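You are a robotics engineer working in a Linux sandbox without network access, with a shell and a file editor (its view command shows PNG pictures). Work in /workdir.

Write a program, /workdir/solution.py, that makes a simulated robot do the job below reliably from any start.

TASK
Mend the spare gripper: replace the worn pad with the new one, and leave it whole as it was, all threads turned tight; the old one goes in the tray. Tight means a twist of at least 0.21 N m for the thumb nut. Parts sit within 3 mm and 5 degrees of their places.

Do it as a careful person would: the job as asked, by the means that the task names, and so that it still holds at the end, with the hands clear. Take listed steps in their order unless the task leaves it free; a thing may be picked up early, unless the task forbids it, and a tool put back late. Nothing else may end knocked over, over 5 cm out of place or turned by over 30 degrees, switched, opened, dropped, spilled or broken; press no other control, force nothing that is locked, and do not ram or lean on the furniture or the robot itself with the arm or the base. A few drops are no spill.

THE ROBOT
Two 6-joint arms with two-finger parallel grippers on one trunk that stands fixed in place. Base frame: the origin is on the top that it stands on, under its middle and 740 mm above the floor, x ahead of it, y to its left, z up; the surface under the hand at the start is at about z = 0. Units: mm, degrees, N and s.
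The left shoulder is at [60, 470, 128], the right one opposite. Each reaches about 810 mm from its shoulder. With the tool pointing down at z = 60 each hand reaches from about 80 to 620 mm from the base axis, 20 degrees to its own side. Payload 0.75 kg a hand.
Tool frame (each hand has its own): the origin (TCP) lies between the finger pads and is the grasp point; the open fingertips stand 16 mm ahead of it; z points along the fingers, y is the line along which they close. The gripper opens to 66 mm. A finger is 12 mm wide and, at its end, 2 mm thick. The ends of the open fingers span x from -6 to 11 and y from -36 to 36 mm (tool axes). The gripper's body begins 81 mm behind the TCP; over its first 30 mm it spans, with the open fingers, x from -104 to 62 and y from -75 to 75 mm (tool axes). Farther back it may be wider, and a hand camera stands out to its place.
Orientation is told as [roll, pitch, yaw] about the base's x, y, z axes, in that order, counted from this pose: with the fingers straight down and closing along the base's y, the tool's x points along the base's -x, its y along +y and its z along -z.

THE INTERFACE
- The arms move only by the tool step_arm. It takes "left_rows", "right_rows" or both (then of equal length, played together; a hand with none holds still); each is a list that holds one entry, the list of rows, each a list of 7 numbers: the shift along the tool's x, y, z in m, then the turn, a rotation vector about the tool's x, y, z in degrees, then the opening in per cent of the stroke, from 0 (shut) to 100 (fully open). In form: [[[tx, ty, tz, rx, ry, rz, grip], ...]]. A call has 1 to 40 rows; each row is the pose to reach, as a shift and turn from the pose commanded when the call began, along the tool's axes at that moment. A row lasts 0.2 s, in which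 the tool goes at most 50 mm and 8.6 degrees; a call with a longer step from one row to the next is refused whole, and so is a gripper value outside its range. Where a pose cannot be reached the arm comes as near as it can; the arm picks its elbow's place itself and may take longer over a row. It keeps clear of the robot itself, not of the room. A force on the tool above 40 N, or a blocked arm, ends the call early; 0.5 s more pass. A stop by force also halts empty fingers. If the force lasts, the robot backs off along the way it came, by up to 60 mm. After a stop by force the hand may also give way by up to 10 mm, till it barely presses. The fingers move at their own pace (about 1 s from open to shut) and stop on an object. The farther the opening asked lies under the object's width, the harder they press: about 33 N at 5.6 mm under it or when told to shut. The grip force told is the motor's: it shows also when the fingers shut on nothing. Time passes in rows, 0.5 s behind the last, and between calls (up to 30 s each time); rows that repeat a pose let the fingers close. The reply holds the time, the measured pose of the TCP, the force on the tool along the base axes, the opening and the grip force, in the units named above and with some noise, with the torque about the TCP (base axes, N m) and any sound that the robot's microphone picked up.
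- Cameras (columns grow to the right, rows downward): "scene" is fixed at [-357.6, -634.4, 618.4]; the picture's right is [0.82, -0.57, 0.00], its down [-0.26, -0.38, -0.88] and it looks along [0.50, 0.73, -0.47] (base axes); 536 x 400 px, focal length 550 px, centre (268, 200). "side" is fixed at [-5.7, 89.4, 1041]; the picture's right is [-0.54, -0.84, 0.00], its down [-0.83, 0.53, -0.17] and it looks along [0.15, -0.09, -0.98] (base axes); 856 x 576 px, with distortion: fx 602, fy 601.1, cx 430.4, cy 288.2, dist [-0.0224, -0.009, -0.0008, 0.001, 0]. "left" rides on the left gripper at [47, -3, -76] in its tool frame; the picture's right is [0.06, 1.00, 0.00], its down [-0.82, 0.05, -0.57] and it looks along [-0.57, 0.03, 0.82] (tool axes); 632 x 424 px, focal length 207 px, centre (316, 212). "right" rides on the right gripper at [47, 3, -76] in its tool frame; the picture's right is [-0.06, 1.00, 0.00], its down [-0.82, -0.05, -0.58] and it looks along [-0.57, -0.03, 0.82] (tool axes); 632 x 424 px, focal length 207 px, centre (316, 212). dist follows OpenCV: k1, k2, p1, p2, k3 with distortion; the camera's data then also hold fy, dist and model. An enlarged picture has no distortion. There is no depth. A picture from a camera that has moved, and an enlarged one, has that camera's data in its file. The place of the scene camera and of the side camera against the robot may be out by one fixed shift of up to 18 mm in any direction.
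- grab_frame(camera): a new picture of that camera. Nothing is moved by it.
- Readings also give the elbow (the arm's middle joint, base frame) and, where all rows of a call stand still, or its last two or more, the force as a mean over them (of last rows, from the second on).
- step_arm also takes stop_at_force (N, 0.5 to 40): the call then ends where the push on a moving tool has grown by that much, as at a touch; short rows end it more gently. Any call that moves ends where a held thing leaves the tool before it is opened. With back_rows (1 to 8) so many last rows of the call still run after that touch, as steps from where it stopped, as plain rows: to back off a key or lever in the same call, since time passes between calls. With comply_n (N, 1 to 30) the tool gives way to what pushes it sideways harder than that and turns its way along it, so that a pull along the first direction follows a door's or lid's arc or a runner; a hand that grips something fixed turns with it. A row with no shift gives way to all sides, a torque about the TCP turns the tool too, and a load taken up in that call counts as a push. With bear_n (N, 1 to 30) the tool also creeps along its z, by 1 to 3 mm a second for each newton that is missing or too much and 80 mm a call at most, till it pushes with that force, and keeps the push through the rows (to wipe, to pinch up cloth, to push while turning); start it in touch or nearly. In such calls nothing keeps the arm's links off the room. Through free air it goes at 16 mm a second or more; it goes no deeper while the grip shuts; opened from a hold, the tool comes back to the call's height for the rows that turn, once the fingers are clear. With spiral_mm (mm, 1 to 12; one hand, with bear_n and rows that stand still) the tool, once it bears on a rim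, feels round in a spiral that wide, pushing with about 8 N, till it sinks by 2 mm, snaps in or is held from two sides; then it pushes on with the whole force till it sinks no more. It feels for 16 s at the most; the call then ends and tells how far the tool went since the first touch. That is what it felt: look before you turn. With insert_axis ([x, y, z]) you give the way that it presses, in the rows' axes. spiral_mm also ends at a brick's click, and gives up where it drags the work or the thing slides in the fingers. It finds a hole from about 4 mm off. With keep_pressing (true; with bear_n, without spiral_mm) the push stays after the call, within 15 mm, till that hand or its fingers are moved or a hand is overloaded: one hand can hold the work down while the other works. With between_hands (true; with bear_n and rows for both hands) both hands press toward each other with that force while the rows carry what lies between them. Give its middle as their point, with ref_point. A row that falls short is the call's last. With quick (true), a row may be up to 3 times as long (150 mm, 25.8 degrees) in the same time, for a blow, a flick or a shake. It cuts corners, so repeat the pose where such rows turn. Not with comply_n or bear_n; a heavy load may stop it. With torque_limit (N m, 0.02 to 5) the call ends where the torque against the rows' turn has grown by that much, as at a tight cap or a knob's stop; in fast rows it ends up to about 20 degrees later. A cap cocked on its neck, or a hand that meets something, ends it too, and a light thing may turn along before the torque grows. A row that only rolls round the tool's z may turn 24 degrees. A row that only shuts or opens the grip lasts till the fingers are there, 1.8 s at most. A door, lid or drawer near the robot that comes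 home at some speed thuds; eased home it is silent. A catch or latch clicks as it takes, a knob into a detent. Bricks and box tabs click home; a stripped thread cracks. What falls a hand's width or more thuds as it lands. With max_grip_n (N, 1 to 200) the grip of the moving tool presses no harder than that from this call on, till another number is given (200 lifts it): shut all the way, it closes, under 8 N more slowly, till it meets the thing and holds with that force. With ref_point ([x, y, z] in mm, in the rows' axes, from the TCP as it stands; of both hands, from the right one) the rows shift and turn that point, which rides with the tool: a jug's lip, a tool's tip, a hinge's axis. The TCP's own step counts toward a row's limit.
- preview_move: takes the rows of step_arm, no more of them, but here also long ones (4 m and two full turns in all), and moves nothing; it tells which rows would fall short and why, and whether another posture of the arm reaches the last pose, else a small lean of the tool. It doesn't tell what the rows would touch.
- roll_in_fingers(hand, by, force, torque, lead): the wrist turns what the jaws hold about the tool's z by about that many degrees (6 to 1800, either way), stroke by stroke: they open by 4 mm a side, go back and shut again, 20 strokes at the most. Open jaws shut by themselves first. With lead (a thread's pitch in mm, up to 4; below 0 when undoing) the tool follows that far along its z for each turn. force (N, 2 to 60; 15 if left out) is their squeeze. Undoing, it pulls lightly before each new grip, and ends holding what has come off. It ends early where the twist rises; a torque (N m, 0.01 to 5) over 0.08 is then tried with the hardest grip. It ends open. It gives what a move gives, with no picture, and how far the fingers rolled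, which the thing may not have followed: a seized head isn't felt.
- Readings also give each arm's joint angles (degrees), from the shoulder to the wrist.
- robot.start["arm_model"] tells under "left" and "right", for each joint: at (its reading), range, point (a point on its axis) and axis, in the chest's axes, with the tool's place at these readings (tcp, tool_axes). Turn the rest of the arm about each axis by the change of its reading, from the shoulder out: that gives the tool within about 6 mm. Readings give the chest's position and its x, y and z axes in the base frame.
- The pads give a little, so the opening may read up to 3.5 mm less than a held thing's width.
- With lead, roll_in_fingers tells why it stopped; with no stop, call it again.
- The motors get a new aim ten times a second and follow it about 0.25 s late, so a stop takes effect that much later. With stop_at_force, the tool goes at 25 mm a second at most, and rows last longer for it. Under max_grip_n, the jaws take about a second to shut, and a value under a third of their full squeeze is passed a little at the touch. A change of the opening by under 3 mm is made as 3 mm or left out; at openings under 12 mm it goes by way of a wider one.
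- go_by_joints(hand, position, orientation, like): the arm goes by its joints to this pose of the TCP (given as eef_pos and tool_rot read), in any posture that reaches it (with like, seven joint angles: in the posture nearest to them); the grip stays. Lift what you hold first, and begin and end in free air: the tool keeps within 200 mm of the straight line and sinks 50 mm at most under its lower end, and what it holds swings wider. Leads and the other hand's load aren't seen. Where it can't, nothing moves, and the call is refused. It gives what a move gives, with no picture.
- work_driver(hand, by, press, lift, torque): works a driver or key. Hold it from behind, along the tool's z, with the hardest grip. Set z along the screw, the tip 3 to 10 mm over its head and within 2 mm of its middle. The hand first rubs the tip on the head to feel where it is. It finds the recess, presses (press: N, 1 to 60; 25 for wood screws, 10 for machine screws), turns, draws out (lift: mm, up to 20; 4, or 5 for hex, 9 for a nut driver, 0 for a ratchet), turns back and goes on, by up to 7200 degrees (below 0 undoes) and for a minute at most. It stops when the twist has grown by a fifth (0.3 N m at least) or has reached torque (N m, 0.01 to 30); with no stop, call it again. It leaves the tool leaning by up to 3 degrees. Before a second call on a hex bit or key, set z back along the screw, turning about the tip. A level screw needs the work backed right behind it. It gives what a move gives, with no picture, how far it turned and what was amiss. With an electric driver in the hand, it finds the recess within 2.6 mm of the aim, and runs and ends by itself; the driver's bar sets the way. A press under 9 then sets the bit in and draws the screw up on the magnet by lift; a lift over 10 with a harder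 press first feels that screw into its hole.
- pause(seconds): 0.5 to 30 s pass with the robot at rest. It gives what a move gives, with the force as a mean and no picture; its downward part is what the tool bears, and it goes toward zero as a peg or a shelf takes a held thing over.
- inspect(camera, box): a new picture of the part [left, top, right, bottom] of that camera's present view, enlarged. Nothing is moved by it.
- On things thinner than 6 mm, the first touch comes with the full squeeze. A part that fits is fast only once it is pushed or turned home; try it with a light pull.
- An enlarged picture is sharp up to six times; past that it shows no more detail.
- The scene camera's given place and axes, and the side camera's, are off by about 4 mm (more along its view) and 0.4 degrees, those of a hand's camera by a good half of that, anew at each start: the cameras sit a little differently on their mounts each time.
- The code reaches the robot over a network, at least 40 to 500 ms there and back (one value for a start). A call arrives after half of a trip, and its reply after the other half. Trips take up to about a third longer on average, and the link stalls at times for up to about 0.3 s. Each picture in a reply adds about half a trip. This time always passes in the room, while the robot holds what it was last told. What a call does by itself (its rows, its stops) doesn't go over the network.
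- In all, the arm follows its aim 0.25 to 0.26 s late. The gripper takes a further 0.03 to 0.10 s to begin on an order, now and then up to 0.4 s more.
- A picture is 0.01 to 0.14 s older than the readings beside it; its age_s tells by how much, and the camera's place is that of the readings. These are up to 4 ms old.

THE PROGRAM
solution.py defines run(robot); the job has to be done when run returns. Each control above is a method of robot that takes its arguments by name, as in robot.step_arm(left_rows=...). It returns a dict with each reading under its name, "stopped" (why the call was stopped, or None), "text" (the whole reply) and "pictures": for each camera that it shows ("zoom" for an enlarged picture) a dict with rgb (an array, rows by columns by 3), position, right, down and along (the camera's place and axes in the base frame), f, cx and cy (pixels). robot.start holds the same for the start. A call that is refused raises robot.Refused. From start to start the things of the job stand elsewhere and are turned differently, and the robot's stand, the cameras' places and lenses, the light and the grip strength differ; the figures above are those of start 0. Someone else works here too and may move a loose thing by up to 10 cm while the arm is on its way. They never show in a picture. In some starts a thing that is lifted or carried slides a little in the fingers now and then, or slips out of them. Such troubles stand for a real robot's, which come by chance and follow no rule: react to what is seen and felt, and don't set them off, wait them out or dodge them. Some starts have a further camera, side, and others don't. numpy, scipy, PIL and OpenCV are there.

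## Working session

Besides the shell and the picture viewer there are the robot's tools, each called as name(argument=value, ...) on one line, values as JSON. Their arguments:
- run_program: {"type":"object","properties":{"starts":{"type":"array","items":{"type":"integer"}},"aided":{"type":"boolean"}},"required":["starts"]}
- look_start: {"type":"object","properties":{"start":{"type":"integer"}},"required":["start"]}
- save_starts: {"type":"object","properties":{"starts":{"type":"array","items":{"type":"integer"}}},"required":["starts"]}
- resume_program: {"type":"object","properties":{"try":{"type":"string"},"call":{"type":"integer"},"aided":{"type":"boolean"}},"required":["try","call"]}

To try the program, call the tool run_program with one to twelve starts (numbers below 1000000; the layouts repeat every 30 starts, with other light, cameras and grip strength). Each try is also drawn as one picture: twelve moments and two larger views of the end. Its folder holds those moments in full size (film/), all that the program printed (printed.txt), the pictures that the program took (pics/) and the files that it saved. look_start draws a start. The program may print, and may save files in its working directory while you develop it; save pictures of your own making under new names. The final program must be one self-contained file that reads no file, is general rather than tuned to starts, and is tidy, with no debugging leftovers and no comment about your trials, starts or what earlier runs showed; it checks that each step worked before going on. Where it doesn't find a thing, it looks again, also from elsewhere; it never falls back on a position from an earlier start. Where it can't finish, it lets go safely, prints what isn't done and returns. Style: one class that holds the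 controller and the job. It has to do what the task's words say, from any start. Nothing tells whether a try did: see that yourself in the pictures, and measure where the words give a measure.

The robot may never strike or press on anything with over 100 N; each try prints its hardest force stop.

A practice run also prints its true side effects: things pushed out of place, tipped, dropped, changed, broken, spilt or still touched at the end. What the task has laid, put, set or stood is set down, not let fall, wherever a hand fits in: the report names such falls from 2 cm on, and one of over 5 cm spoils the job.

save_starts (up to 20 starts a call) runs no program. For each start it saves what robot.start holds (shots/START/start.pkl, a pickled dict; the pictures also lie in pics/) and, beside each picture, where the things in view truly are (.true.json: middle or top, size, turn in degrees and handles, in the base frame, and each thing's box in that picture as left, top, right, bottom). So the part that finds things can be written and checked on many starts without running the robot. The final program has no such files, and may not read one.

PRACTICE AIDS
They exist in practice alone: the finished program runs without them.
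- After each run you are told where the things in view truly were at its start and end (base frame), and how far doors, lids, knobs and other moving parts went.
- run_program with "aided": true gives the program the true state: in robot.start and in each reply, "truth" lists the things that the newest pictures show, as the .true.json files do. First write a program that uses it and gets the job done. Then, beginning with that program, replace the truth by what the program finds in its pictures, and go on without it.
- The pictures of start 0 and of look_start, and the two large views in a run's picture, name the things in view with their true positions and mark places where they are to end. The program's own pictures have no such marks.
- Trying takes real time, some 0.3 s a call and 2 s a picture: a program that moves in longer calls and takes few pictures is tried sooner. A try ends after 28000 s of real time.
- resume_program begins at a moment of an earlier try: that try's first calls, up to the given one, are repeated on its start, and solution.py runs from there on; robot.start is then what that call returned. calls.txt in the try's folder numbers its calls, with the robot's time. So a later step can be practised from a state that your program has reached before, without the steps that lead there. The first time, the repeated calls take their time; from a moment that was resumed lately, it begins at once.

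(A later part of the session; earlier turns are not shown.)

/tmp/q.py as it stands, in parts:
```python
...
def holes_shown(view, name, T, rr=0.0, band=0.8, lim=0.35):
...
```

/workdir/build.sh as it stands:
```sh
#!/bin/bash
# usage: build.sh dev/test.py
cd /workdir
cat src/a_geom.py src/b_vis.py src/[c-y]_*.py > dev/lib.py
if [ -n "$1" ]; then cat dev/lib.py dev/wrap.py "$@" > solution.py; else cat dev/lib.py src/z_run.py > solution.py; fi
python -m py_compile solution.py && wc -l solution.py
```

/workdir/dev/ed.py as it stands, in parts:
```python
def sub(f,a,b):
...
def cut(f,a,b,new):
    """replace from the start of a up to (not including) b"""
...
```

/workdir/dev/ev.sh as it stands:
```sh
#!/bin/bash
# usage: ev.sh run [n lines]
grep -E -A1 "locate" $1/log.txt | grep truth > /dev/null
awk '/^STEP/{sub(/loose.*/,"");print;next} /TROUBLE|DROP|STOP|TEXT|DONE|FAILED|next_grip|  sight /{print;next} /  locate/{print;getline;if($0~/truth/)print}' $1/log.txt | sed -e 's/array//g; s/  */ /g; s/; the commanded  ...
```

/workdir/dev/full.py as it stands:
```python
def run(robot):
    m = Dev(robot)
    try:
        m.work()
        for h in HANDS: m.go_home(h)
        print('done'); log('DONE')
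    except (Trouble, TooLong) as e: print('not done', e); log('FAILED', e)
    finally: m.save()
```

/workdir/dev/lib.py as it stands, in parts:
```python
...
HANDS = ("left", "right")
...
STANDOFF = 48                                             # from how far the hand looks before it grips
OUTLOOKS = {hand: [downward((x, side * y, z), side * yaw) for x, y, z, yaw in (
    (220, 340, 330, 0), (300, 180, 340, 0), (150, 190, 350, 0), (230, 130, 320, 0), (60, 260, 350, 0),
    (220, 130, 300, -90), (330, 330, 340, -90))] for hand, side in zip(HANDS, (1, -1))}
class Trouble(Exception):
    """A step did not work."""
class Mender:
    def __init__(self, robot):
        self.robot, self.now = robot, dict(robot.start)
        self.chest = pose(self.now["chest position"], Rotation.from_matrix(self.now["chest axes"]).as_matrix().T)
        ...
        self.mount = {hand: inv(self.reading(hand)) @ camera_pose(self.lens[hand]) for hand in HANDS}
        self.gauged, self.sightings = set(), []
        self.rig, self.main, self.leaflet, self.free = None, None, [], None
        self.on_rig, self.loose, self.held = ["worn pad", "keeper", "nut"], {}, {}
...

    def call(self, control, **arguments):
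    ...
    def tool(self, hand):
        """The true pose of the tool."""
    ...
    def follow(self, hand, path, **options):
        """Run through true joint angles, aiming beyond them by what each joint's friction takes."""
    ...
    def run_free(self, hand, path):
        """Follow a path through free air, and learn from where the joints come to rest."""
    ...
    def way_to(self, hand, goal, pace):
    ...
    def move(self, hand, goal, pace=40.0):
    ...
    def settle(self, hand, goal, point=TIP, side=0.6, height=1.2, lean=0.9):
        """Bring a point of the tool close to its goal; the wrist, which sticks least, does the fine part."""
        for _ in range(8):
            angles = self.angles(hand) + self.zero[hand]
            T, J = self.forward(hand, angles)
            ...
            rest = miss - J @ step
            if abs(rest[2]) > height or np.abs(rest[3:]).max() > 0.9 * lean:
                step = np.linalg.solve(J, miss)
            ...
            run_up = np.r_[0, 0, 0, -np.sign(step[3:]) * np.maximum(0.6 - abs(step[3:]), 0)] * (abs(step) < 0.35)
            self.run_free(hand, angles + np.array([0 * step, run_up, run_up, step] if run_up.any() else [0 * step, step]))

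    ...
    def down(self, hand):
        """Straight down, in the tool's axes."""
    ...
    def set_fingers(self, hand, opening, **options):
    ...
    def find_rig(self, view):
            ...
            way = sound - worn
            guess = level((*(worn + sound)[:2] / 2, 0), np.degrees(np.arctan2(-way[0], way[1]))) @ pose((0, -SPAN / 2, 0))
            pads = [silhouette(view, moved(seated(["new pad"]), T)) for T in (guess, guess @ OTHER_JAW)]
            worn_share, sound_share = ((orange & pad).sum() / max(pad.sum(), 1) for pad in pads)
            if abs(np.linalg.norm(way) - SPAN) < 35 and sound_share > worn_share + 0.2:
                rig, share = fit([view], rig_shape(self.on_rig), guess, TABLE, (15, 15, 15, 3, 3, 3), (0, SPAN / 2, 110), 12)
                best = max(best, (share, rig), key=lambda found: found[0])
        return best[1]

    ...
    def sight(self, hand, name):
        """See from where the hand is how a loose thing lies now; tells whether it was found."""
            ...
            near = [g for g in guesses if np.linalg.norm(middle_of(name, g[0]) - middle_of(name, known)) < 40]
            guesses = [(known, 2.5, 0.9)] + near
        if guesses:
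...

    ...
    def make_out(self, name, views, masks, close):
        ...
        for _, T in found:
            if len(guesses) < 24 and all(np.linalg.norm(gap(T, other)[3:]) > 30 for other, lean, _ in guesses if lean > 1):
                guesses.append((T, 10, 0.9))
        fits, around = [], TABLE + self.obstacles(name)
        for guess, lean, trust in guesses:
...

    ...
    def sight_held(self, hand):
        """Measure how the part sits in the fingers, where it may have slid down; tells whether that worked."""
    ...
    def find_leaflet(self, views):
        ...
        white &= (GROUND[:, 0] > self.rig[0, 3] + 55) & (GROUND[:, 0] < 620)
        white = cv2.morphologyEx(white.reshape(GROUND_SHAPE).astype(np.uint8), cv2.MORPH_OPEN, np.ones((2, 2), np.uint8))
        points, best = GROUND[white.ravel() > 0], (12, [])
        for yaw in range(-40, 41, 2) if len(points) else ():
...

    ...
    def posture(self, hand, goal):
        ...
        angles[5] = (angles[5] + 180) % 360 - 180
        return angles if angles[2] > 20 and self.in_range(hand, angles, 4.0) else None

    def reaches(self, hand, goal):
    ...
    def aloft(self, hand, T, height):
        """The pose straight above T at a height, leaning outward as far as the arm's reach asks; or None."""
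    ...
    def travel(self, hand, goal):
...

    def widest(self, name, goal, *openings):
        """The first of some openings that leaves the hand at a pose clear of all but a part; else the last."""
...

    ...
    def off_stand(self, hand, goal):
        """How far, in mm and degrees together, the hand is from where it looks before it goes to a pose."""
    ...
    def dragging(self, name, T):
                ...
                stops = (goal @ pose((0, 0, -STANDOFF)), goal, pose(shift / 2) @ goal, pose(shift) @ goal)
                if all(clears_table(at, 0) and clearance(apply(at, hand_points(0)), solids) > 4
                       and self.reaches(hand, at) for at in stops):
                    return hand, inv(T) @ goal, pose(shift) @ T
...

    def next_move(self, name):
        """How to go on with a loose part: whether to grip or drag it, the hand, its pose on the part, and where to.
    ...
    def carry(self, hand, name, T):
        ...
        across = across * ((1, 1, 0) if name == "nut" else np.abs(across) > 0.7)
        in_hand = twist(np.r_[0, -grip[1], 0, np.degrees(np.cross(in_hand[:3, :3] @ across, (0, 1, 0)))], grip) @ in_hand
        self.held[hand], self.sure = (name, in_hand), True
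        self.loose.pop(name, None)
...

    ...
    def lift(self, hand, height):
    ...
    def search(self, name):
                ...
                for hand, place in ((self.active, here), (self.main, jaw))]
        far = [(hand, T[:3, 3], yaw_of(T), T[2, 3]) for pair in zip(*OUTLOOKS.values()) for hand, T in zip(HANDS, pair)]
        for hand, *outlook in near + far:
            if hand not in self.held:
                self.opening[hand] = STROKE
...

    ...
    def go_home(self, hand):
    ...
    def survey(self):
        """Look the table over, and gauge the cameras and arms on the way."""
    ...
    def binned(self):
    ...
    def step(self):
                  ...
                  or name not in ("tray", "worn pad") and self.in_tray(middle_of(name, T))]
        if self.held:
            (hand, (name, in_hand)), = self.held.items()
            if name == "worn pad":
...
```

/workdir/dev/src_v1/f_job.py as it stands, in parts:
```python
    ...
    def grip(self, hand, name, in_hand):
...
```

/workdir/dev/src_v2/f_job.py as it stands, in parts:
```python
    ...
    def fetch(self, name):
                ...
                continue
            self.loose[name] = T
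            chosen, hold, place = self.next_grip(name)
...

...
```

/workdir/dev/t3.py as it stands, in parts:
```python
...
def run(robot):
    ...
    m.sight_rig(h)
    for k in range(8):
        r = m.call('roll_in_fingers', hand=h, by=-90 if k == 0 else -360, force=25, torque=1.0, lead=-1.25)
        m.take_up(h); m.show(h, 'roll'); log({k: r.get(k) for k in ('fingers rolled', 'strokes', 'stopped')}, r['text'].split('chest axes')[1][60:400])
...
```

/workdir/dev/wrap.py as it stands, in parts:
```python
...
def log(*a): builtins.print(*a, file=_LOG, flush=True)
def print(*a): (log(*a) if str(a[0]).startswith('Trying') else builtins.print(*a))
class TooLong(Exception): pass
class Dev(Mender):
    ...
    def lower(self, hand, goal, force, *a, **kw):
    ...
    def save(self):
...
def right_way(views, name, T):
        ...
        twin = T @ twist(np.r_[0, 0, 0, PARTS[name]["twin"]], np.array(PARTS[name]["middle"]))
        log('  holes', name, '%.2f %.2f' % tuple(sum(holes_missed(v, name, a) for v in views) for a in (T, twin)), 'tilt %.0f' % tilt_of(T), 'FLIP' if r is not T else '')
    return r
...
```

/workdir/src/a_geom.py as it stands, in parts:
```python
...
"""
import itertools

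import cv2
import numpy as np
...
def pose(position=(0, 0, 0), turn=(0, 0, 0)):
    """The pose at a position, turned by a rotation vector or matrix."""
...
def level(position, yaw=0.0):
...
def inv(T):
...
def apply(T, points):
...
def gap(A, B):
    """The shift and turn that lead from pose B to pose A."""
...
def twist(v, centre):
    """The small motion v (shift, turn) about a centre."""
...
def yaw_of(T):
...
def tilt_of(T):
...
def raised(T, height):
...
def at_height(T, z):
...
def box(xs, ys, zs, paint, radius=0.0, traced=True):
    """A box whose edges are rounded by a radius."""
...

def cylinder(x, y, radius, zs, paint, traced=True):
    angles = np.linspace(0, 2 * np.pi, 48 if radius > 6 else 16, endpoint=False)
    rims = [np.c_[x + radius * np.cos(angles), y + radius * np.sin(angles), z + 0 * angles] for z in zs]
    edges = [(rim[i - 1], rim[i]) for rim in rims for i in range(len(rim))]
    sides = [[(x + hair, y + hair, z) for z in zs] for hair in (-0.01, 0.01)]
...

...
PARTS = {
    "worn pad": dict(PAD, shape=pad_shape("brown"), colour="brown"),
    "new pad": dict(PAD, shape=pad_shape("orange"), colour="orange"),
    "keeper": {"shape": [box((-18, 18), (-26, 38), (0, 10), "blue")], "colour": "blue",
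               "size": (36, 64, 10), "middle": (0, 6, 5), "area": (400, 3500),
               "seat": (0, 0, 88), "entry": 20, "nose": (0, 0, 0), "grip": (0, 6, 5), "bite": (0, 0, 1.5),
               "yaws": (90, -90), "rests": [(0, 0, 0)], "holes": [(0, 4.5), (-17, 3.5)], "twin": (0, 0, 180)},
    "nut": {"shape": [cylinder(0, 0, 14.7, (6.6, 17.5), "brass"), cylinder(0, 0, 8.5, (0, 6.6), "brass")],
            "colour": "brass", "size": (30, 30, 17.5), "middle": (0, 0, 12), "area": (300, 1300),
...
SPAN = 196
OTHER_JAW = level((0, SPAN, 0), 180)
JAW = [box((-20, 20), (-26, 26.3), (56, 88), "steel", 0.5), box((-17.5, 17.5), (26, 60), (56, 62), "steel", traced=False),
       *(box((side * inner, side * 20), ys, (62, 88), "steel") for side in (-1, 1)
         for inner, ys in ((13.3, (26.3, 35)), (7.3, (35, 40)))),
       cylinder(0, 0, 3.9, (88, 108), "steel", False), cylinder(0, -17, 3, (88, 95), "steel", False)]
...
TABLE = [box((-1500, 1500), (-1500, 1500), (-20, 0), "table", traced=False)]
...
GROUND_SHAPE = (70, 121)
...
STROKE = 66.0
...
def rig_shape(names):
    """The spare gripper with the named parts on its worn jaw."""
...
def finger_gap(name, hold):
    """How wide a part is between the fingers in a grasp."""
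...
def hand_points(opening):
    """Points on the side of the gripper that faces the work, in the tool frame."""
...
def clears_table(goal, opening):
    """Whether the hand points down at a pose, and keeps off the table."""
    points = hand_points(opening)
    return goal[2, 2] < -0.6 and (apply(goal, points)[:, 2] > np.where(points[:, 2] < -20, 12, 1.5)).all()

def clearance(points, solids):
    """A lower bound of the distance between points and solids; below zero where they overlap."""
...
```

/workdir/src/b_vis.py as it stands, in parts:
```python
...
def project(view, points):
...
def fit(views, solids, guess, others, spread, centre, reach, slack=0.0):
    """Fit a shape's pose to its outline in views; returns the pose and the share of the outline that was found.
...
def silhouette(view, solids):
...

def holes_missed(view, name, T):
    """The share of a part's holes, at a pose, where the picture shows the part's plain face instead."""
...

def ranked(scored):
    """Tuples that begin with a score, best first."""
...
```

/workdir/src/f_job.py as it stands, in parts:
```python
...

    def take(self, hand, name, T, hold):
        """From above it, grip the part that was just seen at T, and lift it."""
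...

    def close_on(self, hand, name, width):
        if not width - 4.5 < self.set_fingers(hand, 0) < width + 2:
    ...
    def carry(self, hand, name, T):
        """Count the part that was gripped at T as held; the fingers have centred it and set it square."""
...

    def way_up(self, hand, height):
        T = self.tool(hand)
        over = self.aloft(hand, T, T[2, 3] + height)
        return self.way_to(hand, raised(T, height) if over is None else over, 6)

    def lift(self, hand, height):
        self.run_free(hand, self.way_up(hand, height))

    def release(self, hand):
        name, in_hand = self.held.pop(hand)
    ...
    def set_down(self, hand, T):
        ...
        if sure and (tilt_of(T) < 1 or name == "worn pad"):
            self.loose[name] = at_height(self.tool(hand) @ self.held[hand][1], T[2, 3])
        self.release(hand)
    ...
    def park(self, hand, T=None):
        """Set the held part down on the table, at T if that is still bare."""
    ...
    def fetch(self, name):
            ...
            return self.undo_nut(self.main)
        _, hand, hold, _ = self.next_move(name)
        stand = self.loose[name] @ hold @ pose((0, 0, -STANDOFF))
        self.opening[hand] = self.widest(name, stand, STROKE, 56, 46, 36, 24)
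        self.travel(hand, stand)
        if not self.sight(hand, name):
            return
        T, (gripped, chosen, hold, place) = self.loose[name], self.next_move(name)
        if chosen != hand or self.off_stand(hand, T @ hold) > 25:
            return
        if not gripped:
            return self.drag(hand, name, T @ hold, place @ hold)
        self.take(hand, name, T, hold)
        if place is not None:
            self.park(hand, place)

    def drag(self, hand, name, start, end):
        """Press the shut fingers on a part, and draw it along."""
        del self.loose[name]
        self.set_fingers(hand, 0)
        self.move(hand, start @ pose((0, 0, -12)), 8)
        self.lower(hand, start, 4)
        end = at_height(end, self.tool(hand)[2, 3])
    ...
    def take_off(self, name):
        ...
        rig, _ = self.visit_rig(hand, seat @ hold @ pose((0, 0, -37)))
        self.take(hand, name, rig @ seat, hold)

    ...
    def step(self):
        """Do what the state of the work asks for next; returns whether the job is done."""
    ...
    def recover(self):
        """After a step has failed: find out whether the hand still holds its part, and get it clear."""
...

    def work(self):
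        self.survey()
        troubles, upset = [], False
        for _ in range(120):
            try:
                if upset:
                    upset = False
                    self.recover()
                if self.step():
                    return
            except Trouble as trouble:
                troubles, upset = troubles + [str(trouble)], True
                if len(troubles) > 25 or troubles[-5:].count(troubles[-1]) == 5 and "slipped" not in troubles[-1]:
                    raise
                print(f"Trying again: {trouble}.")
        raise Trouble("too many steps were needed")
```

```bash
cd /workdir && cp -r src dev/src_v4 && cd dev && cat ed.py && python - <<'E'
from ed import *
cut('b_vis', 'def holes_missed', 'def ranked', '''def holes_shown(view, name, T):
    """How clearly the picture shows the rims of a part's holes where a pose puts them (0 to 1)."""
    part = PARTS[name]
    eye = apply(inv(T), view["pose"][:3, 3]) - part["middle"]
    if abs(eye[2]) < 0.6 * np.linalg.norm(eye):
        return 0.0
    rims = np.hstack([np.multiply.outer(radius + np.linspace(-0.7, 0.7, 9), circle(24))
                      + (0, y, part["size"][2] * (eye[2] > 0)) for y, radius in part["holes"]])
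    pixels = project(view, apply(T, rims)).T[::-1] - 0.5
    tone = map_coordinates(cv2.GaussianBlur(np.log(view["rgb"].mean(axis=2) + 10), (0, 0), 1.2), pixels, order=1)
    free = map_coordinates(~silhouette(view, view["mask"]), pixels, order=0).all(axis=1)
    return np.mean(free * np.minimum(np.ptp(tone, axis=1) / 0.45, 1))


def right_way(views, name, T):
    """A part's pose, or its twin if the holes say so."""
    if "twin" not in PARTS[name]:
        return T
    twin = T @ twist(np.r_[0, 0, 0, PARTS[name]["twin"]], np.array(PARTS[name]["middle"]))
    own, other = (np.mean([holes_shown(view, name, at) for view in views]) for at in (T, twin))
    return twin if other > own + 0.15 else T


''')
cut('a_geom', 'def cylinder', '    edges = [(rim', '''def circle(count):
    angles = np.linspace(0, 2 * np.pi, count, endpoint=False)
    return np.c_[np.cos(angles), np.sin(angles), 0 * angles]


def cylinder(x, y, radius, zs, paint, traced=True):
    rims = [radius * circle(48 if radius > 6 else 16) + (x, y, z) for z in zs]
''')
sub('a_geom', 'cylinder(0, 0, 8.5, (0, 6.6), "brass")', 'cylinder(0, 0, 8.8, (0, 6.6), "brass")')
sub('d_see', '[(known, 2.5, 0.9)] + near', '[(known, 1.0, 1.1)] + near')
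sub('c_arm', '''        for _ in range(8):
            angles = self.angles(hand) + self.zero[hand]''', '''        for attempt in range(8):
            angles = self.angles(hand) + self.zero[hand]''')
sub('c_arm', 'if abs(rest[2]) > height or np.abs(rest[3:]).max() > 0.9 * lean:', 'if attempt < 6 and (abs(rest[2]) > height or np.abs(rest[3:]).max() > 0.9 * lean):')
sub('c_arm', 'self.free = None, None, [], None', 'self.free, self.vain = None, None, [], None, []')
sub('e_plan', 'return angles if angles[2] > 20 and', 'return angles if angles[2] > 20 and angles[4] > 15 and')
sub('e_plan', '''        points = hand_points(opening)
        room = clearance''', '''        if self.in_vain(hand, goal):
            return 0
        points = hand_points(opening)
        room = clearance''')
sub('e_plan', '''    def widest(self''', '''    def in_vain(self, hand, goal):
        """Whether the hand has already tried to work at a pose, and failed."""
        return any(hand == other and np.linalg.norm(gap(goal, T)) < 20 for other, T in self.vain)

    def widest(self''')
sub('e_plan', '''                if all(clears_table(at, 0) and clearance(apply(at, hand_points(0)), solids) > 4
                       and self.reaches(hand, at) for at in stops):''', '''                if all(clears_table(at, 0) and clearance(apply(at, hand_points(0)), solids) > 4
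                       and self.reaches(hand, at) for at in stops) and not self.in_vain(hand, goal):''')
sub('e_plan', '''        del self.loose[name]
        raise''', '''        del self.loose[name]
        self.vain = []
        raise''')
cut('f_job', '    def way_up', '    def lift', '''    def way_up(self, hand, height):
        """The path straight up, or back along the fingers where the robot's own body is in the way."""
        T, row = self.tool(hand), [*(-height / 1000 * k for k in self.down(hand)), 0, 0, 0, 100]
        if tilt_of(T) < 170 and "body" in self.call("preview_move", **{hand + "_rows": [[list(map(float, row))]]})["text"]:
            return self.way_to(hand, T @ pose((0, 0, -height)), 6)
        over = self.aloft(hand, T, T[2, 3] + height)
        return self.way_to(hand, raised(T, height) if over is None else over, 6)

''')
sub('f_job', 'self.loose[name] = at_height(self.tool(hand) @ self.held[hand][1], T[2, 3])', 'self.loose[name] = T')
cut('f_job', '        _, hand, hold, _ = self.next_move(name)', '    def drag', '''        _, hand, hold, _ = self.next_move(name)
        self.vain.append((hand, self.loose[name] @ hold))
        stand = self.loose[name] @ hold @ pose((0, 0, -STANDOFF))
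        self.opening[hand] = self.widest(name, stand, STROKE, 56, 46, 36, 24)
        self.travel(hand, stand)
        self.vain.pop()
        if not self.sight(hand, name):
            return
        T, (gripped, chosen, hold, place) = self.loose[name], self.next_move(name)
        if chosen != hand or self.off_stand(hand, T @ hold) > 25:
            return
        if not gripped:
            return self.drag(hand, name, T @ hold, place @ hold)
        self.vain.append((hand, T @ hold))
        self.grip(hand, name, T, hold)
        self.vain.pop()
        self.pick_up(hand)
        if place is not None:
            self.park(hand, place)

''')
cut('f_job', '    def take(', '    def close_on', '''    def grip(self, hand, name, T, hold):
        """From above it, grip the part that was just seen at T."""
        goal = T @ hold
        self.opening[hand] = self.widest(name, goal, *finger_gap(name, hold) + np.array([16, 12, 8]))
        self.move(hand, goal @ pose((0, 0, (inv(goal) @ self.tool(hand))[2, 3] + 2)), 10)
        if self.follow(hand, self.way_to(hand, goal, 5), stop_at_force=15)[0]:
            if np.linalg.norm(gap(goal, self.tool(hand))[:3]) > 3:
                raise Trouble(f"the fingers met something on their way to the {name}")
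        else:
            self.settle(hand, goal, side=0.9)
        self.close_on(hand, name, finger_gap(name, hold))
        self.carry(hand, name, T)

    def pick_up(self, hand):
        """Lift the gripped part clear of where it was; it may slide in the fingers on the way."""
        (name, in_hand), start = self.held[hand], self.tool(hand)
        for _ in range(3):
            short = 40 + (start @ in_hand - self.tool(hand) @ self.held[hand][1])[2, 3]
            if short > 7 and self.follow(hand, self.way_up(hand, short), stop_at_force=25)[0]:
                self.set_fingers(hand, 0)
                self.follow(hand, self.way_to(hand, start, 5), stop_at_force=15)
                self.release(hand)
                raise Trouble(f"the {name} is stuck")
            if short <= 7 or not self.sight_held(hand):
                return

''')
sub('f_job', '''        self.take(hand, name, rig @ seat, hold)''', '''        self.grip(hand, name, rig @ seat, hold)
        self.pick_up(hand)''')
sub('f_job', '''        del self.loose[name]
        self.set_fingers(hand, 0)
''', '''        del self.loose[name]
        self.vain.append((hand, start))
        self.set_fingers(hand, 0)
''')
cut('f_job', '    def work(self)', '@@@END', '''    def work(self):
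        troubles, upset = [], False
        for _ in range(150):
            try:
                if upset:
                    upset = False
                    self.recover()
                if self.step():
                    return
            except Trouble as trouble:
                troubles, upset = troubles + [str(trouble)], True
                if len(troubles) > 30 or troubles[-8:].count(troubles[-1]) == 8 and "slipped" not in troubles[-1]:
                    raise
                print(f"Trying again: {trouble}.")
        raise Trouble("too many steps were needed")
''')
E
tail -30 ../src/f_job.py
```

```text
def sub(f,a,b):
    f='/workdir/'+f; s=open(f).read(); assert s.count(a)==1,(f,a,s.count(a)); open(f,'w').write(s.replace(a,b))
def cut(f,a,b,new):
    """replace from the start of a up to (not including) b"""
    f='/workdir/'+f; s=open(f).read(); assert s.count(a)==1,(f,a,s.count(a)); i=s.index(a); j=s.index(b,i+1) if b else len(s); open(f,'w').write(s[:i]+new+s[j:])
            self.check_tray(self.nearest(self.loose["tray"][:3, 3]))
            return True
        return False

    def recover(self):
        """After a step has failed: find out whether the hand still holds its part, and get it clear."""
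        hand = self.active
        if hand in self.held:
            self.set_fingers(hand, 0)
        elif self.opening[hand] < STROKE:
            self.set_fingers(hand, min(max(self.now[hand + "_opening"] + 12, self.opening[hand]), STROKE))
        if self.tool(hand)[2, 3] < 180:
            self.lift(hand, 45)

    def work(self):
        self.survey()
        troubles, upset = [], False
        for _ in range(120):
            try:
                if upset:
                    upset = False
                    self.recover()
                if self.step():
                    return
            except Trouble as trouble:
                troubles, upset = troubles + [str(trouble)], True
                if len(troubles) > 25 or troubles[-5:].count(troubles[-1]) == 5 and "slipped" not in troubles[-1]:
                    raise
                print(f"Trying again: {trouble}.")
        raise Trouble("too many steps were needed")Traceback (most recent call last):
  File "<stdin>", line 2, in <module>
  File "/workdir/dev/ed.py", line 5, in cut
    f='/workdir/'+f; s=open(f).read(); assert s.count(a)==1,(f,a,s.count(a)); i=s.index(a); j=s.index(b,i+1) if b else len(s); open(f,'w').write(s[:i]+new+s[j:])
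                       ~~~~^^^
FileNotFoundError: [Errno 2] No such file or directory: '/workdir/b_vis'
```

```bash
cd /workdir/dev && cat > ed.py <<'E'
def _p(f): return '/workdir/' + (f if '.' in f else 'src/%s.py' % f)
def sub(f,a,b):
    f=_p(f); s=open(f).read(); assert s.count(a)==1,(f,a,s.count(a)); open(f,'w').write(s.replace(a,b))
def cut(f,a,b,new):
    """replace from the start of a up to (not including) b"""
    f=_p(f); s=open(f).read(); assert s.count(a)==1,(f,a,s.count(a)); i=s.index(a); j=s.index(b,i+1) if b else len(s); open(f,'w').write(s[:i]+new+s[j:])
E
cat > /tmp/e1.py <<'E'
from ed import *
cut('b_vis', 'def holes_missed', 'def ranked', '''def holes_shown(view, name, T):
    """How clearly the picture shows the rims of a part's holes where a pose puts them (0 to 1)."""
    part = PARTS[name]
    eye = apply(inv(T), view["pose"][:3, 3]) - part["middle"]
    if abs(eye[2]) < 0.6 * np.linalg.norm(eye):
        return 0.0
    rims = np.hstack([np.multiply.outer(radius + np.linspace(-0.7, 0.7, 9), circle(24))
                      + (0, y, part["size"][2] * (eye[2] > 0)) for y, radius in part["holes"]])
    pixels = project(view, apply(T, rims)).T[::-1] - 0.5
    tone = map_coordinates(cv2.GaussianBlur(np.log(view["rgb"].mean(axis=2) + 10), (0, 0), 1.2), pixels, order=1)
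    free = map_coordinates(~silhouette(view, view["mask"]), pixels, order=0).all(axis=1)
    return np.mean(free * np.minimum(np.ptp(tone, axis=1) / 0.45, 1))


def right_way(views, name, T):
    """A part's pose, or its twin if the holes say so."""
    if "twin" not in PARTS[name]:
        return T
    twin = T @ twist(np.r_[0, 0, 0, PARTS[name]["twin"]], np.array(PARTS[name]["middle"]))
    own, other = (np.mean([holes_shown(view, name, at) for view in views]) for at in (T, twin))
    return twin if other > own + 0.15 else T


''')
cut('a_geom', 'def cylinder', '    edges = [(rim', '''def circle(count):
    angles = np.linspace(0, 2 * np.pi, count, endpoint=False)
    return np.c_[np.cos(angles), np.sin(angles), 0 * angles]


def cylinder(x, y, radius, zs, paint, traced=True):
    rims = [radius * circle(48 if radius > 6 else 16) + (x, y, z) for z in zs]
''')
sub('a_geom', 'import itertools\n', 'import itertools\nfrom contextlib import contextmanager, suppress\n')
sub('a_geom', 'cylinder(0, 0, 8.5, (0, 6.6), "brass")', 'cylinder(0, 0, 8.8, (0, 6.6), "brass")')
sub('d_see', '[(known, 2.5, 0.9)] + near', '[(known, 1.0, 1.1)] + near')
sub('c_arm', '''        for _ in range(8):
            angles = self.angles(hand) + self.zero[hand]''', '''        for k in range(8):
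            angles = self.angles(hand) + self.zero[hand]''')
sub('c_arm', 'if abs(rest[2]) > height or np.abs(rest[3:]).max() > 0.9 * lean:', 'if k < 6 and (abs(rest[2]) > height or np.abs(rest[3:]).max() > 0.9 * lean):')
sub('c_arm', 'self.gauged, self.sightings = set(), []', 'self.gauged, self.sightings, self.vain = set(), [], []')
sub('e_plan', 'return angles if angles[2] > 20 and', 'return angles if angles[2] > 20 and angles[4] > 15 and')
sub('e_plan', '''        points = hand_points(opening)
        room = clearance''', '''        if self.in_vain(hand, goal):
            return 0
        points = hand_points(opening)
        room = clearance''')
sub('e_plan', '''    def widest(self''', '''    @contextmanager
    def attempt(self, hand, goal):
        """Remember a tool pose if the enclosed moves to it fail, so that another one is chosen next time."""
        try:
            yield
        except Trouble:
            self.vain.append((hand, goal))
            raise

    def in_vain(self, hand, goal):
        return any(hand == other and np.linalg.norm(gap(goal, T)) < 20 for other, T in self.vain)

    def widest(self''')
sub('e_plan', 'and self.reaches(hand, at) for at in stops):', 'and self.reaches(hand, at) for at in stops) and not self.in_vain(hand, goal):')
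sub('e_plan', '''        del self.loose[name]
        raise''', '''        del self.loose[name]
        self.vain = []
        raise''')
cut('f_job', '    def way_up', '    def lift', '''    def way_up(self, hand, height):
        """The path straight up, or back along the fingers where the robot's own body is in the way."""
        T, row = self.tool(hand), [float(-height / 1000 * k) for k in self.down(hand)] + [0, 0, 0, 100]
        if tilt_of(T) < 170 and "body" in self.call("preview_move", **{hand + "_rows": [[row]]})["text"]:
            return self.way_to(hand, T @ pose((0, 0, -height)), 6)
        over = self.aloft(hand, T, T[2, 3] + height)
        return self.way_to(hand, raised(T, height) if over is None else over, 6)

''')
sub('f_job', 'self.loose[name] = at_height(self.tool(hand) @ self.held[hand][1], T[2, 3])', 'self.loose[name] = T')
cut('f_job', '        _, hand, hold, _ = self.next_move(name)', '    def drag', '''        _, hand, hold, _ = self.next_move(name)
        stand = self.loose[name] @ hold @ pose((0, 0, -STANDOFF))
        self.opening[hand] = self.widest(name, stand, STROKE, 56, 46, 36, 24)
        with self.attempt(hand, self.loose[name] @ hold):
            self.travel(hand, stand)
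        if not self.sight(hand, name):
            return
        T, (gripped, chosen, hold, place) = self.loose[name], self.next_move(name)
        if chosen != hand or self.off_stand(hand, T @ hold) > 25:
            return
        if not gripped:
            return self.drag(hand, name, T @ hold, place @ hold)
        with self.attempt(hand, T @ hold):
            self.grip(hand, name, T, hold)
        self.pick_up(hand)
        if place is not None:
            self.park(hand, place)

''')
cut('f_job', '    def take(', '    def close_on', '''    def grip(self, hand, name, T, hold):
        """From above it, grip the part that was just seen at T."""
        goal = T @ hold
        self.opening[hand] = self.widest(name, goal, *finger_gap(name, hold) + np.array([16, 12, 8]))
        self.move(hand, goal @ pose((0, 0, (inv(goal) @ self.tool(hand))[2, 3] + 2)), 10)
        if self.follow(hand, self.way_to(hand, goal, 5), stop_at_force=15)[0]:
            if np.linalg.norm(gap(goal, self.tool(hand))[:3]) > 3:
                raise Trouble(f"the fingers met something on their way to the {name}")
        else:
            self.settle(hand, goal, side=0.9)
        self.close_on(hand, name, finger_gap(name, hold))
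        self.carry(hand, name, T)

    def pick_up(self, hand):
        """Lift the gripped part clear of where it was; it may slide in the fingers on the way."""
        (name, in_hand), start = self.held[hand], self.tool(hand)
        for _ in range(3):
            short = 40 + (start @ in_hand - self.tool(hand) @ self.held[hand][1])[2, 3]
            if short > 7 and self.follow(hand, self.way_up(hand, short), stop_at_force=25)[0]:
                self.set_fingers(hand, 0)
                self.follow(hand, self.way_to(hand, start, 5), stop_at_force=15)
                self.release(hand)
                raise Trouble(f"the {name} is stuck")
            if short <= 7 or not self.sight_held(hand):
                return

''')
sub('f_job', '''        self.take(hand, name, rig @ seat, hold)''', '''        self.grip(hand, name, rig @ seat, hold)
        self.pick_up(hand)''')
sub('f_job', '''        del self.loose[name]
        self.set_fingers(hand, 0)
''', '''        del self.loose[name]
        self.vain.append((hand, start))
        self.set_fingers(hand, 0)
''')
sub('f_job', '''        if self.held:
            (hand, (name''', '''        if self.free is None:
            self.survey()
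        elif self.held:
            (hand, (name''')
cut('f_job', '    def work(self)', None, '''    def work(self):
        troubles, upset = [], False
        for _ in range(150):
            try:
                if upset:
                    upset = False
                    self.recover()
                if self.step():
                    return
            except Trouble as trouble:
                troubles, upset = troubles + [str(trouble)], True
                if len(troubles) > 30 or troubles[-8:].count(troubles[-1]) == 8 and "slipped" not in troubles[-1]:
                    raise
                print(f"Trying again: {trouble}.")
        raise Trouble("too many steps were needed")

    def let_go(self, hand):
        """Set down what the hand still holds: on a bare spot, or else on whatever is under it."""
        with suppress(Trouble):
            self.recover()
            if hand in self.held:
                self.park(hand)
        if hand in self.held:
            self.lower(hand, at_height(self.tool(hand), 20), 3.5)
            self.release(hand)
            self.lift(hand, 50)

    def undone(self):
        return (["the worn pad is not in the tray"] * (not self.binned())
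                + [f"the {name} is not on the jaw" for name in ("new pad", "keeper", "nut") if name not in self.on_rig]
                + ["the nut has not been tightened"] * (not self.tight))

    def run(self):
        try:
            self.work()
            print("The new pad is in, the nut is tight and the worn pad is in the tray.")
        except Trouble as trouble:
            with suppress(Trouble):
                self.let_go(next(iter(self.held), self.active))
            print(f"Stopped, because {trouble}. Not done: {'; '.join(self.undone()) or 'the last check'}.")
        for hand in HANDS:
            with suppress(Trouble):
                self.go_home(hand)
''')
open('/workdir/src/z_run.py','w').write('''

def run(robot):
    Mender(robot).run()
''')
sub('dev/wrap.py', 'sum(holes_missed(v', 'sum(holes_shown(v')
sub('dev/wrap.py', "def print(*a): (log(*a) if str(a[0]).startswith('Trying') else builtins.print(*a))", "def print(*a): log(*a); str(a[0]).startswith('Trying') or builtins.print(*a)")
open('/workdir/dev/full.py','w').write('''def run(robot):
    m = Dev(robot)
    try: m.run()
    except TooLong: print('Stopped: too long')
    finally: m.save()
''')
open('/workdir/dev/chaos.py','w').write('''def run(robot):
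    m = Dev(robot); m.chaos = 5; m.rng = np.random.default_rng(int(abs(np.sum(m.now['left_eef_pos'])) * 10) + SEED); m.left_to_go = None
    try: m.run()
    except TooLong: print('Stopped: too long')
    finally: m.save()
SEED = 0
''')
E
PYTHONPATH=. python /tmp/e1.py && sed -i 's/DONE|FAILED/^The new|^Stopped|FAILED/' ev.sh && sed -i 's/holes_missed/holes_shown/' mo.py && cd .. && ./build.sh && python -m pyflakes solution.py 2>/dev/null; awk 'length>120{print FILENAME": "FNR": "length}' src/*.py; python dev/mo.py runs/023_start2*/mo_*.pkl 2>&1 | cut -c1-200 | head -40
```

```text
1772 solution.py
src/a_geom.py: 181: 122
src/c_arm.py: 195: 122
src/d_see.py: 60: 122
src/d_see.py: 64: 125
src/d_see.py: 166: 123
src/d_see.py: 236: 121
src/f_job.py: 39: 121
src/f_job.py: 163: 121
_start2/mo_101.pkl nut old 0.69 tilt 180 | new 0.69 tilt 180.0 | true [-22 -77   9] tilt 180 | err [ 5.4 -4.8 -3. ] yaw -14  15s [[0.83, 0.88, 0.63], [0.52, 0.27, 0.24]]
_start2/mo_145.pkl worn pad old 0.71 tilt 0 | new 0.71 tilt 0.2 | true [270  16  88] tilt 0 | err [3.2 4.2 0.8] yaw 1  21s 
_start2/mo_166.pkl worn pad old 0.73 tilt 0 | new 0.73 tilt 0.2 | true [270  16  88] tilt 0 | err [3.1 3.9 0.8] yaw 0  21s 
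_start2/mo_217.pkl new pad old 0.87 tilt 0 | new 0.87 tilt 0.2 | true [135  52  26] tilt 0 | err [ 2.4  1.7 -1.1] yaw -0  8s 
_start2/mo_281.pkl keeper old 0.75 tilt 0 | new 0.75 tilt 0.2 | true [132 -60   5] tilt 0 | err [ 2.8  0.6 -2.3] yaw 0  16s [[0.71, 0.9, 0.86], [0.02, 0.02, 0.02]]
_start2/mo_412.pkl nut old 0.46 tilt 180 | new 0.52 tilt 160.7 | true [ 297 -156    9] tilt 180 | err [2.4 4.3 2.1] yaw 166  15s [[0.24, 0.25, 0.13], [0.29, 0.27, 0.45]]
_start2/mo_445.pkl nut old 0.65 tilt 90 | new 0.67 tilt 90.0 | true [ 286 -185   15] tilt 90 | err [4.5 3.1 1. ] yaw -93  15s [[0.0, 0.0, 0.0], [0.0, 0.0, 0.0]]
_start2/mo_482.pkl nut old 0.56 tilt 0 | new 0.56 tilt 0.0 | true [ 292 -186    9] tilt 0 | err [ 4.6  4.3 -0.2] yaw -148  16s [[0.58, 0.41, 0.85], [0.49, 0.22, 0.33]]
_start23/mo_135.pkl keeper old 0.82 tilt 22 | new 0.82 tilt 21.7 | true [ 138 -162   16] tilt 158 | err [-2.2  3.8 -0.4] yaw -0  9s [[0.93, 0.93, 0.92], [0.06, 0.06, 0.07]]
_start23/mo_164.pkl worn pad old 0.58 tilt 89 | new 0.58 tilt 89.5 | true [220   7  69] tilt 90 | err [-0.1  2.6 -0. ] yaw 31  21s 
_start23/mo_185.pkl worn pad old 0.58 tilt 90 | new 0.58 tilt 89.5 | true [222   8  72] tilt 90 | err [-1.1  2.5 -0.1] yaw 1  22s 
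_start23/mo_206.pkl worn pad old 0.83 tilt 115 | new 0.83 tilt 115.0 | true [332   9  14] tilt 115 | err [-0.8  0.8 -0.3] yaw -0  8s 
_start23/mo_308.pkl keeper old 0.53 tilt 21 | new 0.53 tilt 20.9 | true [ 143 -159   15] tilt 161 | err [-1.4  4.3 -0.4] yaw -0  17s [[0.74, 0.76, 0.65], [0.07, 0.06, 0.06]]
_start23/mo_370.pkl nut old 0.77 tilt 43 | new 0.80 tilt 43.0 | true [ 101 -171   12] tilt 42 | err [-2.6  3.8  1.2] yaw -152  5s [[1.0, 0.99, 0.0], [0.14, 0.23, 0.0]]
_start23/mo_394.pkl nut old 0.69 tilt 180 | new 0.69 tilt 180.0 | true [ 138 -216    9] tilt 180 | err [-3.1  3.8 -1.2] yaw 50  16s [[0.73, 0.99, 0.92], [0.78, 0.37, 0.86]]
_start23/mo_441.pkl nut old 0.70 tilt 90 | new 0.79 tilt 90.0 | true [  99 -168   15] tilt 90 | err [-2.9  3.4  0.8] yaw -81  5s [[0.0, 0.0, 0.0], [0.0, 0.0, 0.0]]
_start23/mo_470.pkl nut old 0.72 tilt 0 | new 0.72 tilt 0.0 | true [ 106 -161    9] tilt 0 | err [-2.1  3.3  0.6] yaw -8  16s [[0.67, 0.89, 1.0], [0.27, 0.32, 0.35]]
_start23/mo_87.pkl nut old 0.69 tilt 0 | new 0.69 tilt 0.0 | true [220 -78 115] tilt 0 | err [-1.6  1.7 -0.5] yaw 117  14s [[0.82, 1.0, 0.93], [0.37, 0.34, 0.37]]
_start25/mo_108.pkl keeper old 0.85 tilt 0 | new 0.85 tilt 0.2 | true [ 104 -188    5] tilt 0 | err [-0.   2.6 -0.3] yaw 0  7s [[0.88, 0.91, 0.83], [0.06, 0.05, 0.05]]
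_start25/mo_133.pkl worn pad old 0.72 tilt 90 | new 0.72 tilt 89.9 | true [ 32 -73  20] tilt 90 | err [-0.6  1.   2.1] yaw -1  22s 
_start25/mo_157.pkl worn pad old 0.86 tilt 90 | new 0.86 tilt 89.9 | true [ 97 -70  20] tilt 90 | err [-1.2  1.3  1. ] yaw -0  8s 
_start25/mo_180.pkl worn pad old 0.83 tilt 90 | new 0.83 tilt 89.9 | true [130 -76  20] tilt 90 | err [-1.1  1.8  1.3] yaw -0  8s 
_start25/mo_202.pkl worn pad old 0.83 tilt 90 | new 0.83 tilt 90.0 | true [132 -38  20] tilt 90 | err [-1.   2.   1.3] yaw 1  8s 
_start25/mo_225.pkl worn pad old 0.83 tilt 90 | new 0.83 tilt 90.0 | true [130 -34  20] tilt 90 | err [-0.6  1.6  1.2] yaw -0  8s 
_start25/mo_248.pkl worn pad old 0.85 tilt 90 | new 0.85 tilt 90.1 | true [147 -25  20] tilt 90 | err [-1.   1.9  1.3] yaw 0  8s 
_start25/mo_273.pkl worn pad old 0.78 tilt 90 | new 0.78 tilt 90.0 | true [153 -34  20] tilt 90 | err [-0.7  1.9  1.2] yaw -0  8s 
_start25/mo_415.pkl nut old 0.65 tilt 90 | new 0.69 tilt 90.0 | true [  74 -229   15] tilt 90 | err [1.6 1.3 2.8] yaw 90  15s [[0.0, 0.0, 0.0], [0.0, 0.0, 0.0]]
_start25/mo_487.pkl nut old 0.80 tilt 0 | new 0.81 tilt 0.0 | true [  3 -67   9] tilt 0 | err [2.8 1.8 1.9] yaw -176  6s [[0.94, 1.0, 0.99], [0.43, 0.18, 0.24]]
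_start25/mo_555.pkl nut old 0.57 tilt 0 | new 0.57 tilt 0.0 | true [  4 -61   9] tilt 0 | err [2.9 2.2 1.7] yaw -176  16s [[0.96, 1.0, 1.0], [0.39, 0.18, 0.26]]
_start25/mo_84.pkl nut old 0.71 tilt 180 | new 0.71 tilt 180.0 | true [ -36 -148    9] tilt 180 | err [-1.3  1.1  2.2] yaw -29  15s [[0.82, 1.0, 1.0], [0.55, 0.6, 0.38]]
```

```bash
cd /workdir/dev && cat > /tmp/e2.py <<'E'
from ed import *
sub('a_geom', '''JAW = [box((-20, 20), (-26, 26.3), (56, 88), "steel", 0.5), box((-17.5, 17.5), (26, 60), (56, 62), "steel", traced=False),
''', '''JAW = [box((-20, 20), (-26, 26.3), (56, 88), "steel", 0.5),
       box((-17.5, 17.5), (26, 60), (56, 62), "steel", traced=False),
''')
sub('c_arm', '''            self.run_free(hand, angles + np.array([0 * step, run_up, run_up, step] if run_up.any() else [0 * step, step]))''',
 '''            self.run_free(hand, angles + np.array([0 * step] + [run_up] * 2 * int(run_up.any()) + [step]))''')
sub('d_see', '''            guess = level((*(worn + sound)[:2] / 2, 0), np.degrees(np.arctan2(-way[0], way[1]))) @ pose((0, -SPAN / 2, 0))
''', '''            yaw = np.degrees(np.arctan2(-way[0], way[1]))
            guess = level((*(worn + sound)[:2] / 2, 0), yaw) @ pose((0, -SPAN / 2, 0))
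''')
sub('d_see', '''                rig, share = fit([view], rig_shape(self.on_rig), guess, TABLE, (15, 15, 15, 3, 3, 3), (0, SPAN / 2, 110), 12)
''', '''                rig, share = fit([view], rig_shape(self.on_rig), guess, TABLE, np.repeat([15, 3], 3),
                                 (0, SPAN / 2, 110), 12)
''')
sub('d_see', '''            if len(guesses) < 24 and all(np.linalg.norm(gap(T, other)[3:]) > 30 for other, lean, _ in guesses if lean > 1):
''', '''            if len(guesses) < 24 and all(np.linalg.norm(gap(T, other)[3:]) > 30
                                         for other, lean, _ in guesses if lean > 1):
''')
sub('d_see', '''        white = cv2.morphologyEx(white.reshape(GROUND_SHAPE).astype(np.uint8), cv2.MORPH_OPEN, np.ones((2, 2), np.uint8))
''', '''        white = white.reshape(GROUND_SHAPE).astype(np.uint8)
        white = cv2.morphologyEx(white, cv2.MORPH_OPEN, np.ones((2, 2), np.uint8))
''')
sub('f_job', '''        in_hand = twist(np.r_[0, -grip[1], 0, np.degrees(np.cross(in_hand[:3, :3] @ across, (0, 1, 0)))], grip) @ in_hand
''', '''        turn = np.degrees(np.cross(in_hand[:3, :3] @ across, (0, 1, 0)))
        in_hand = twist(np.r_[0, -grip[1], 0, turn], grip) @ in_hand
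''')
sub('f_job', '''        far = [(hand, T[:3, 3], yaw_of(T), T[2, 3]) for pair in zip(*OUTLOOKS.values()) for hand, T in zip(HANDS, pair)]
''', '''        far = [(hand, T[:3, 3], yaw_of(T), T[2, 3])
               for pair in zip(*OUTLOOKS.values()) for hand, T in zip(HANDS, pair)]
''')
E
PYTHONPATH=. python /tmp/e2.py; cd ..; awk 'length>120{print FILENAME": "FNR": "length}' src/*.py; ./build.sh dev/full.py
```

```text
src/f_job.py: 165: 121
1920 solution.py
```

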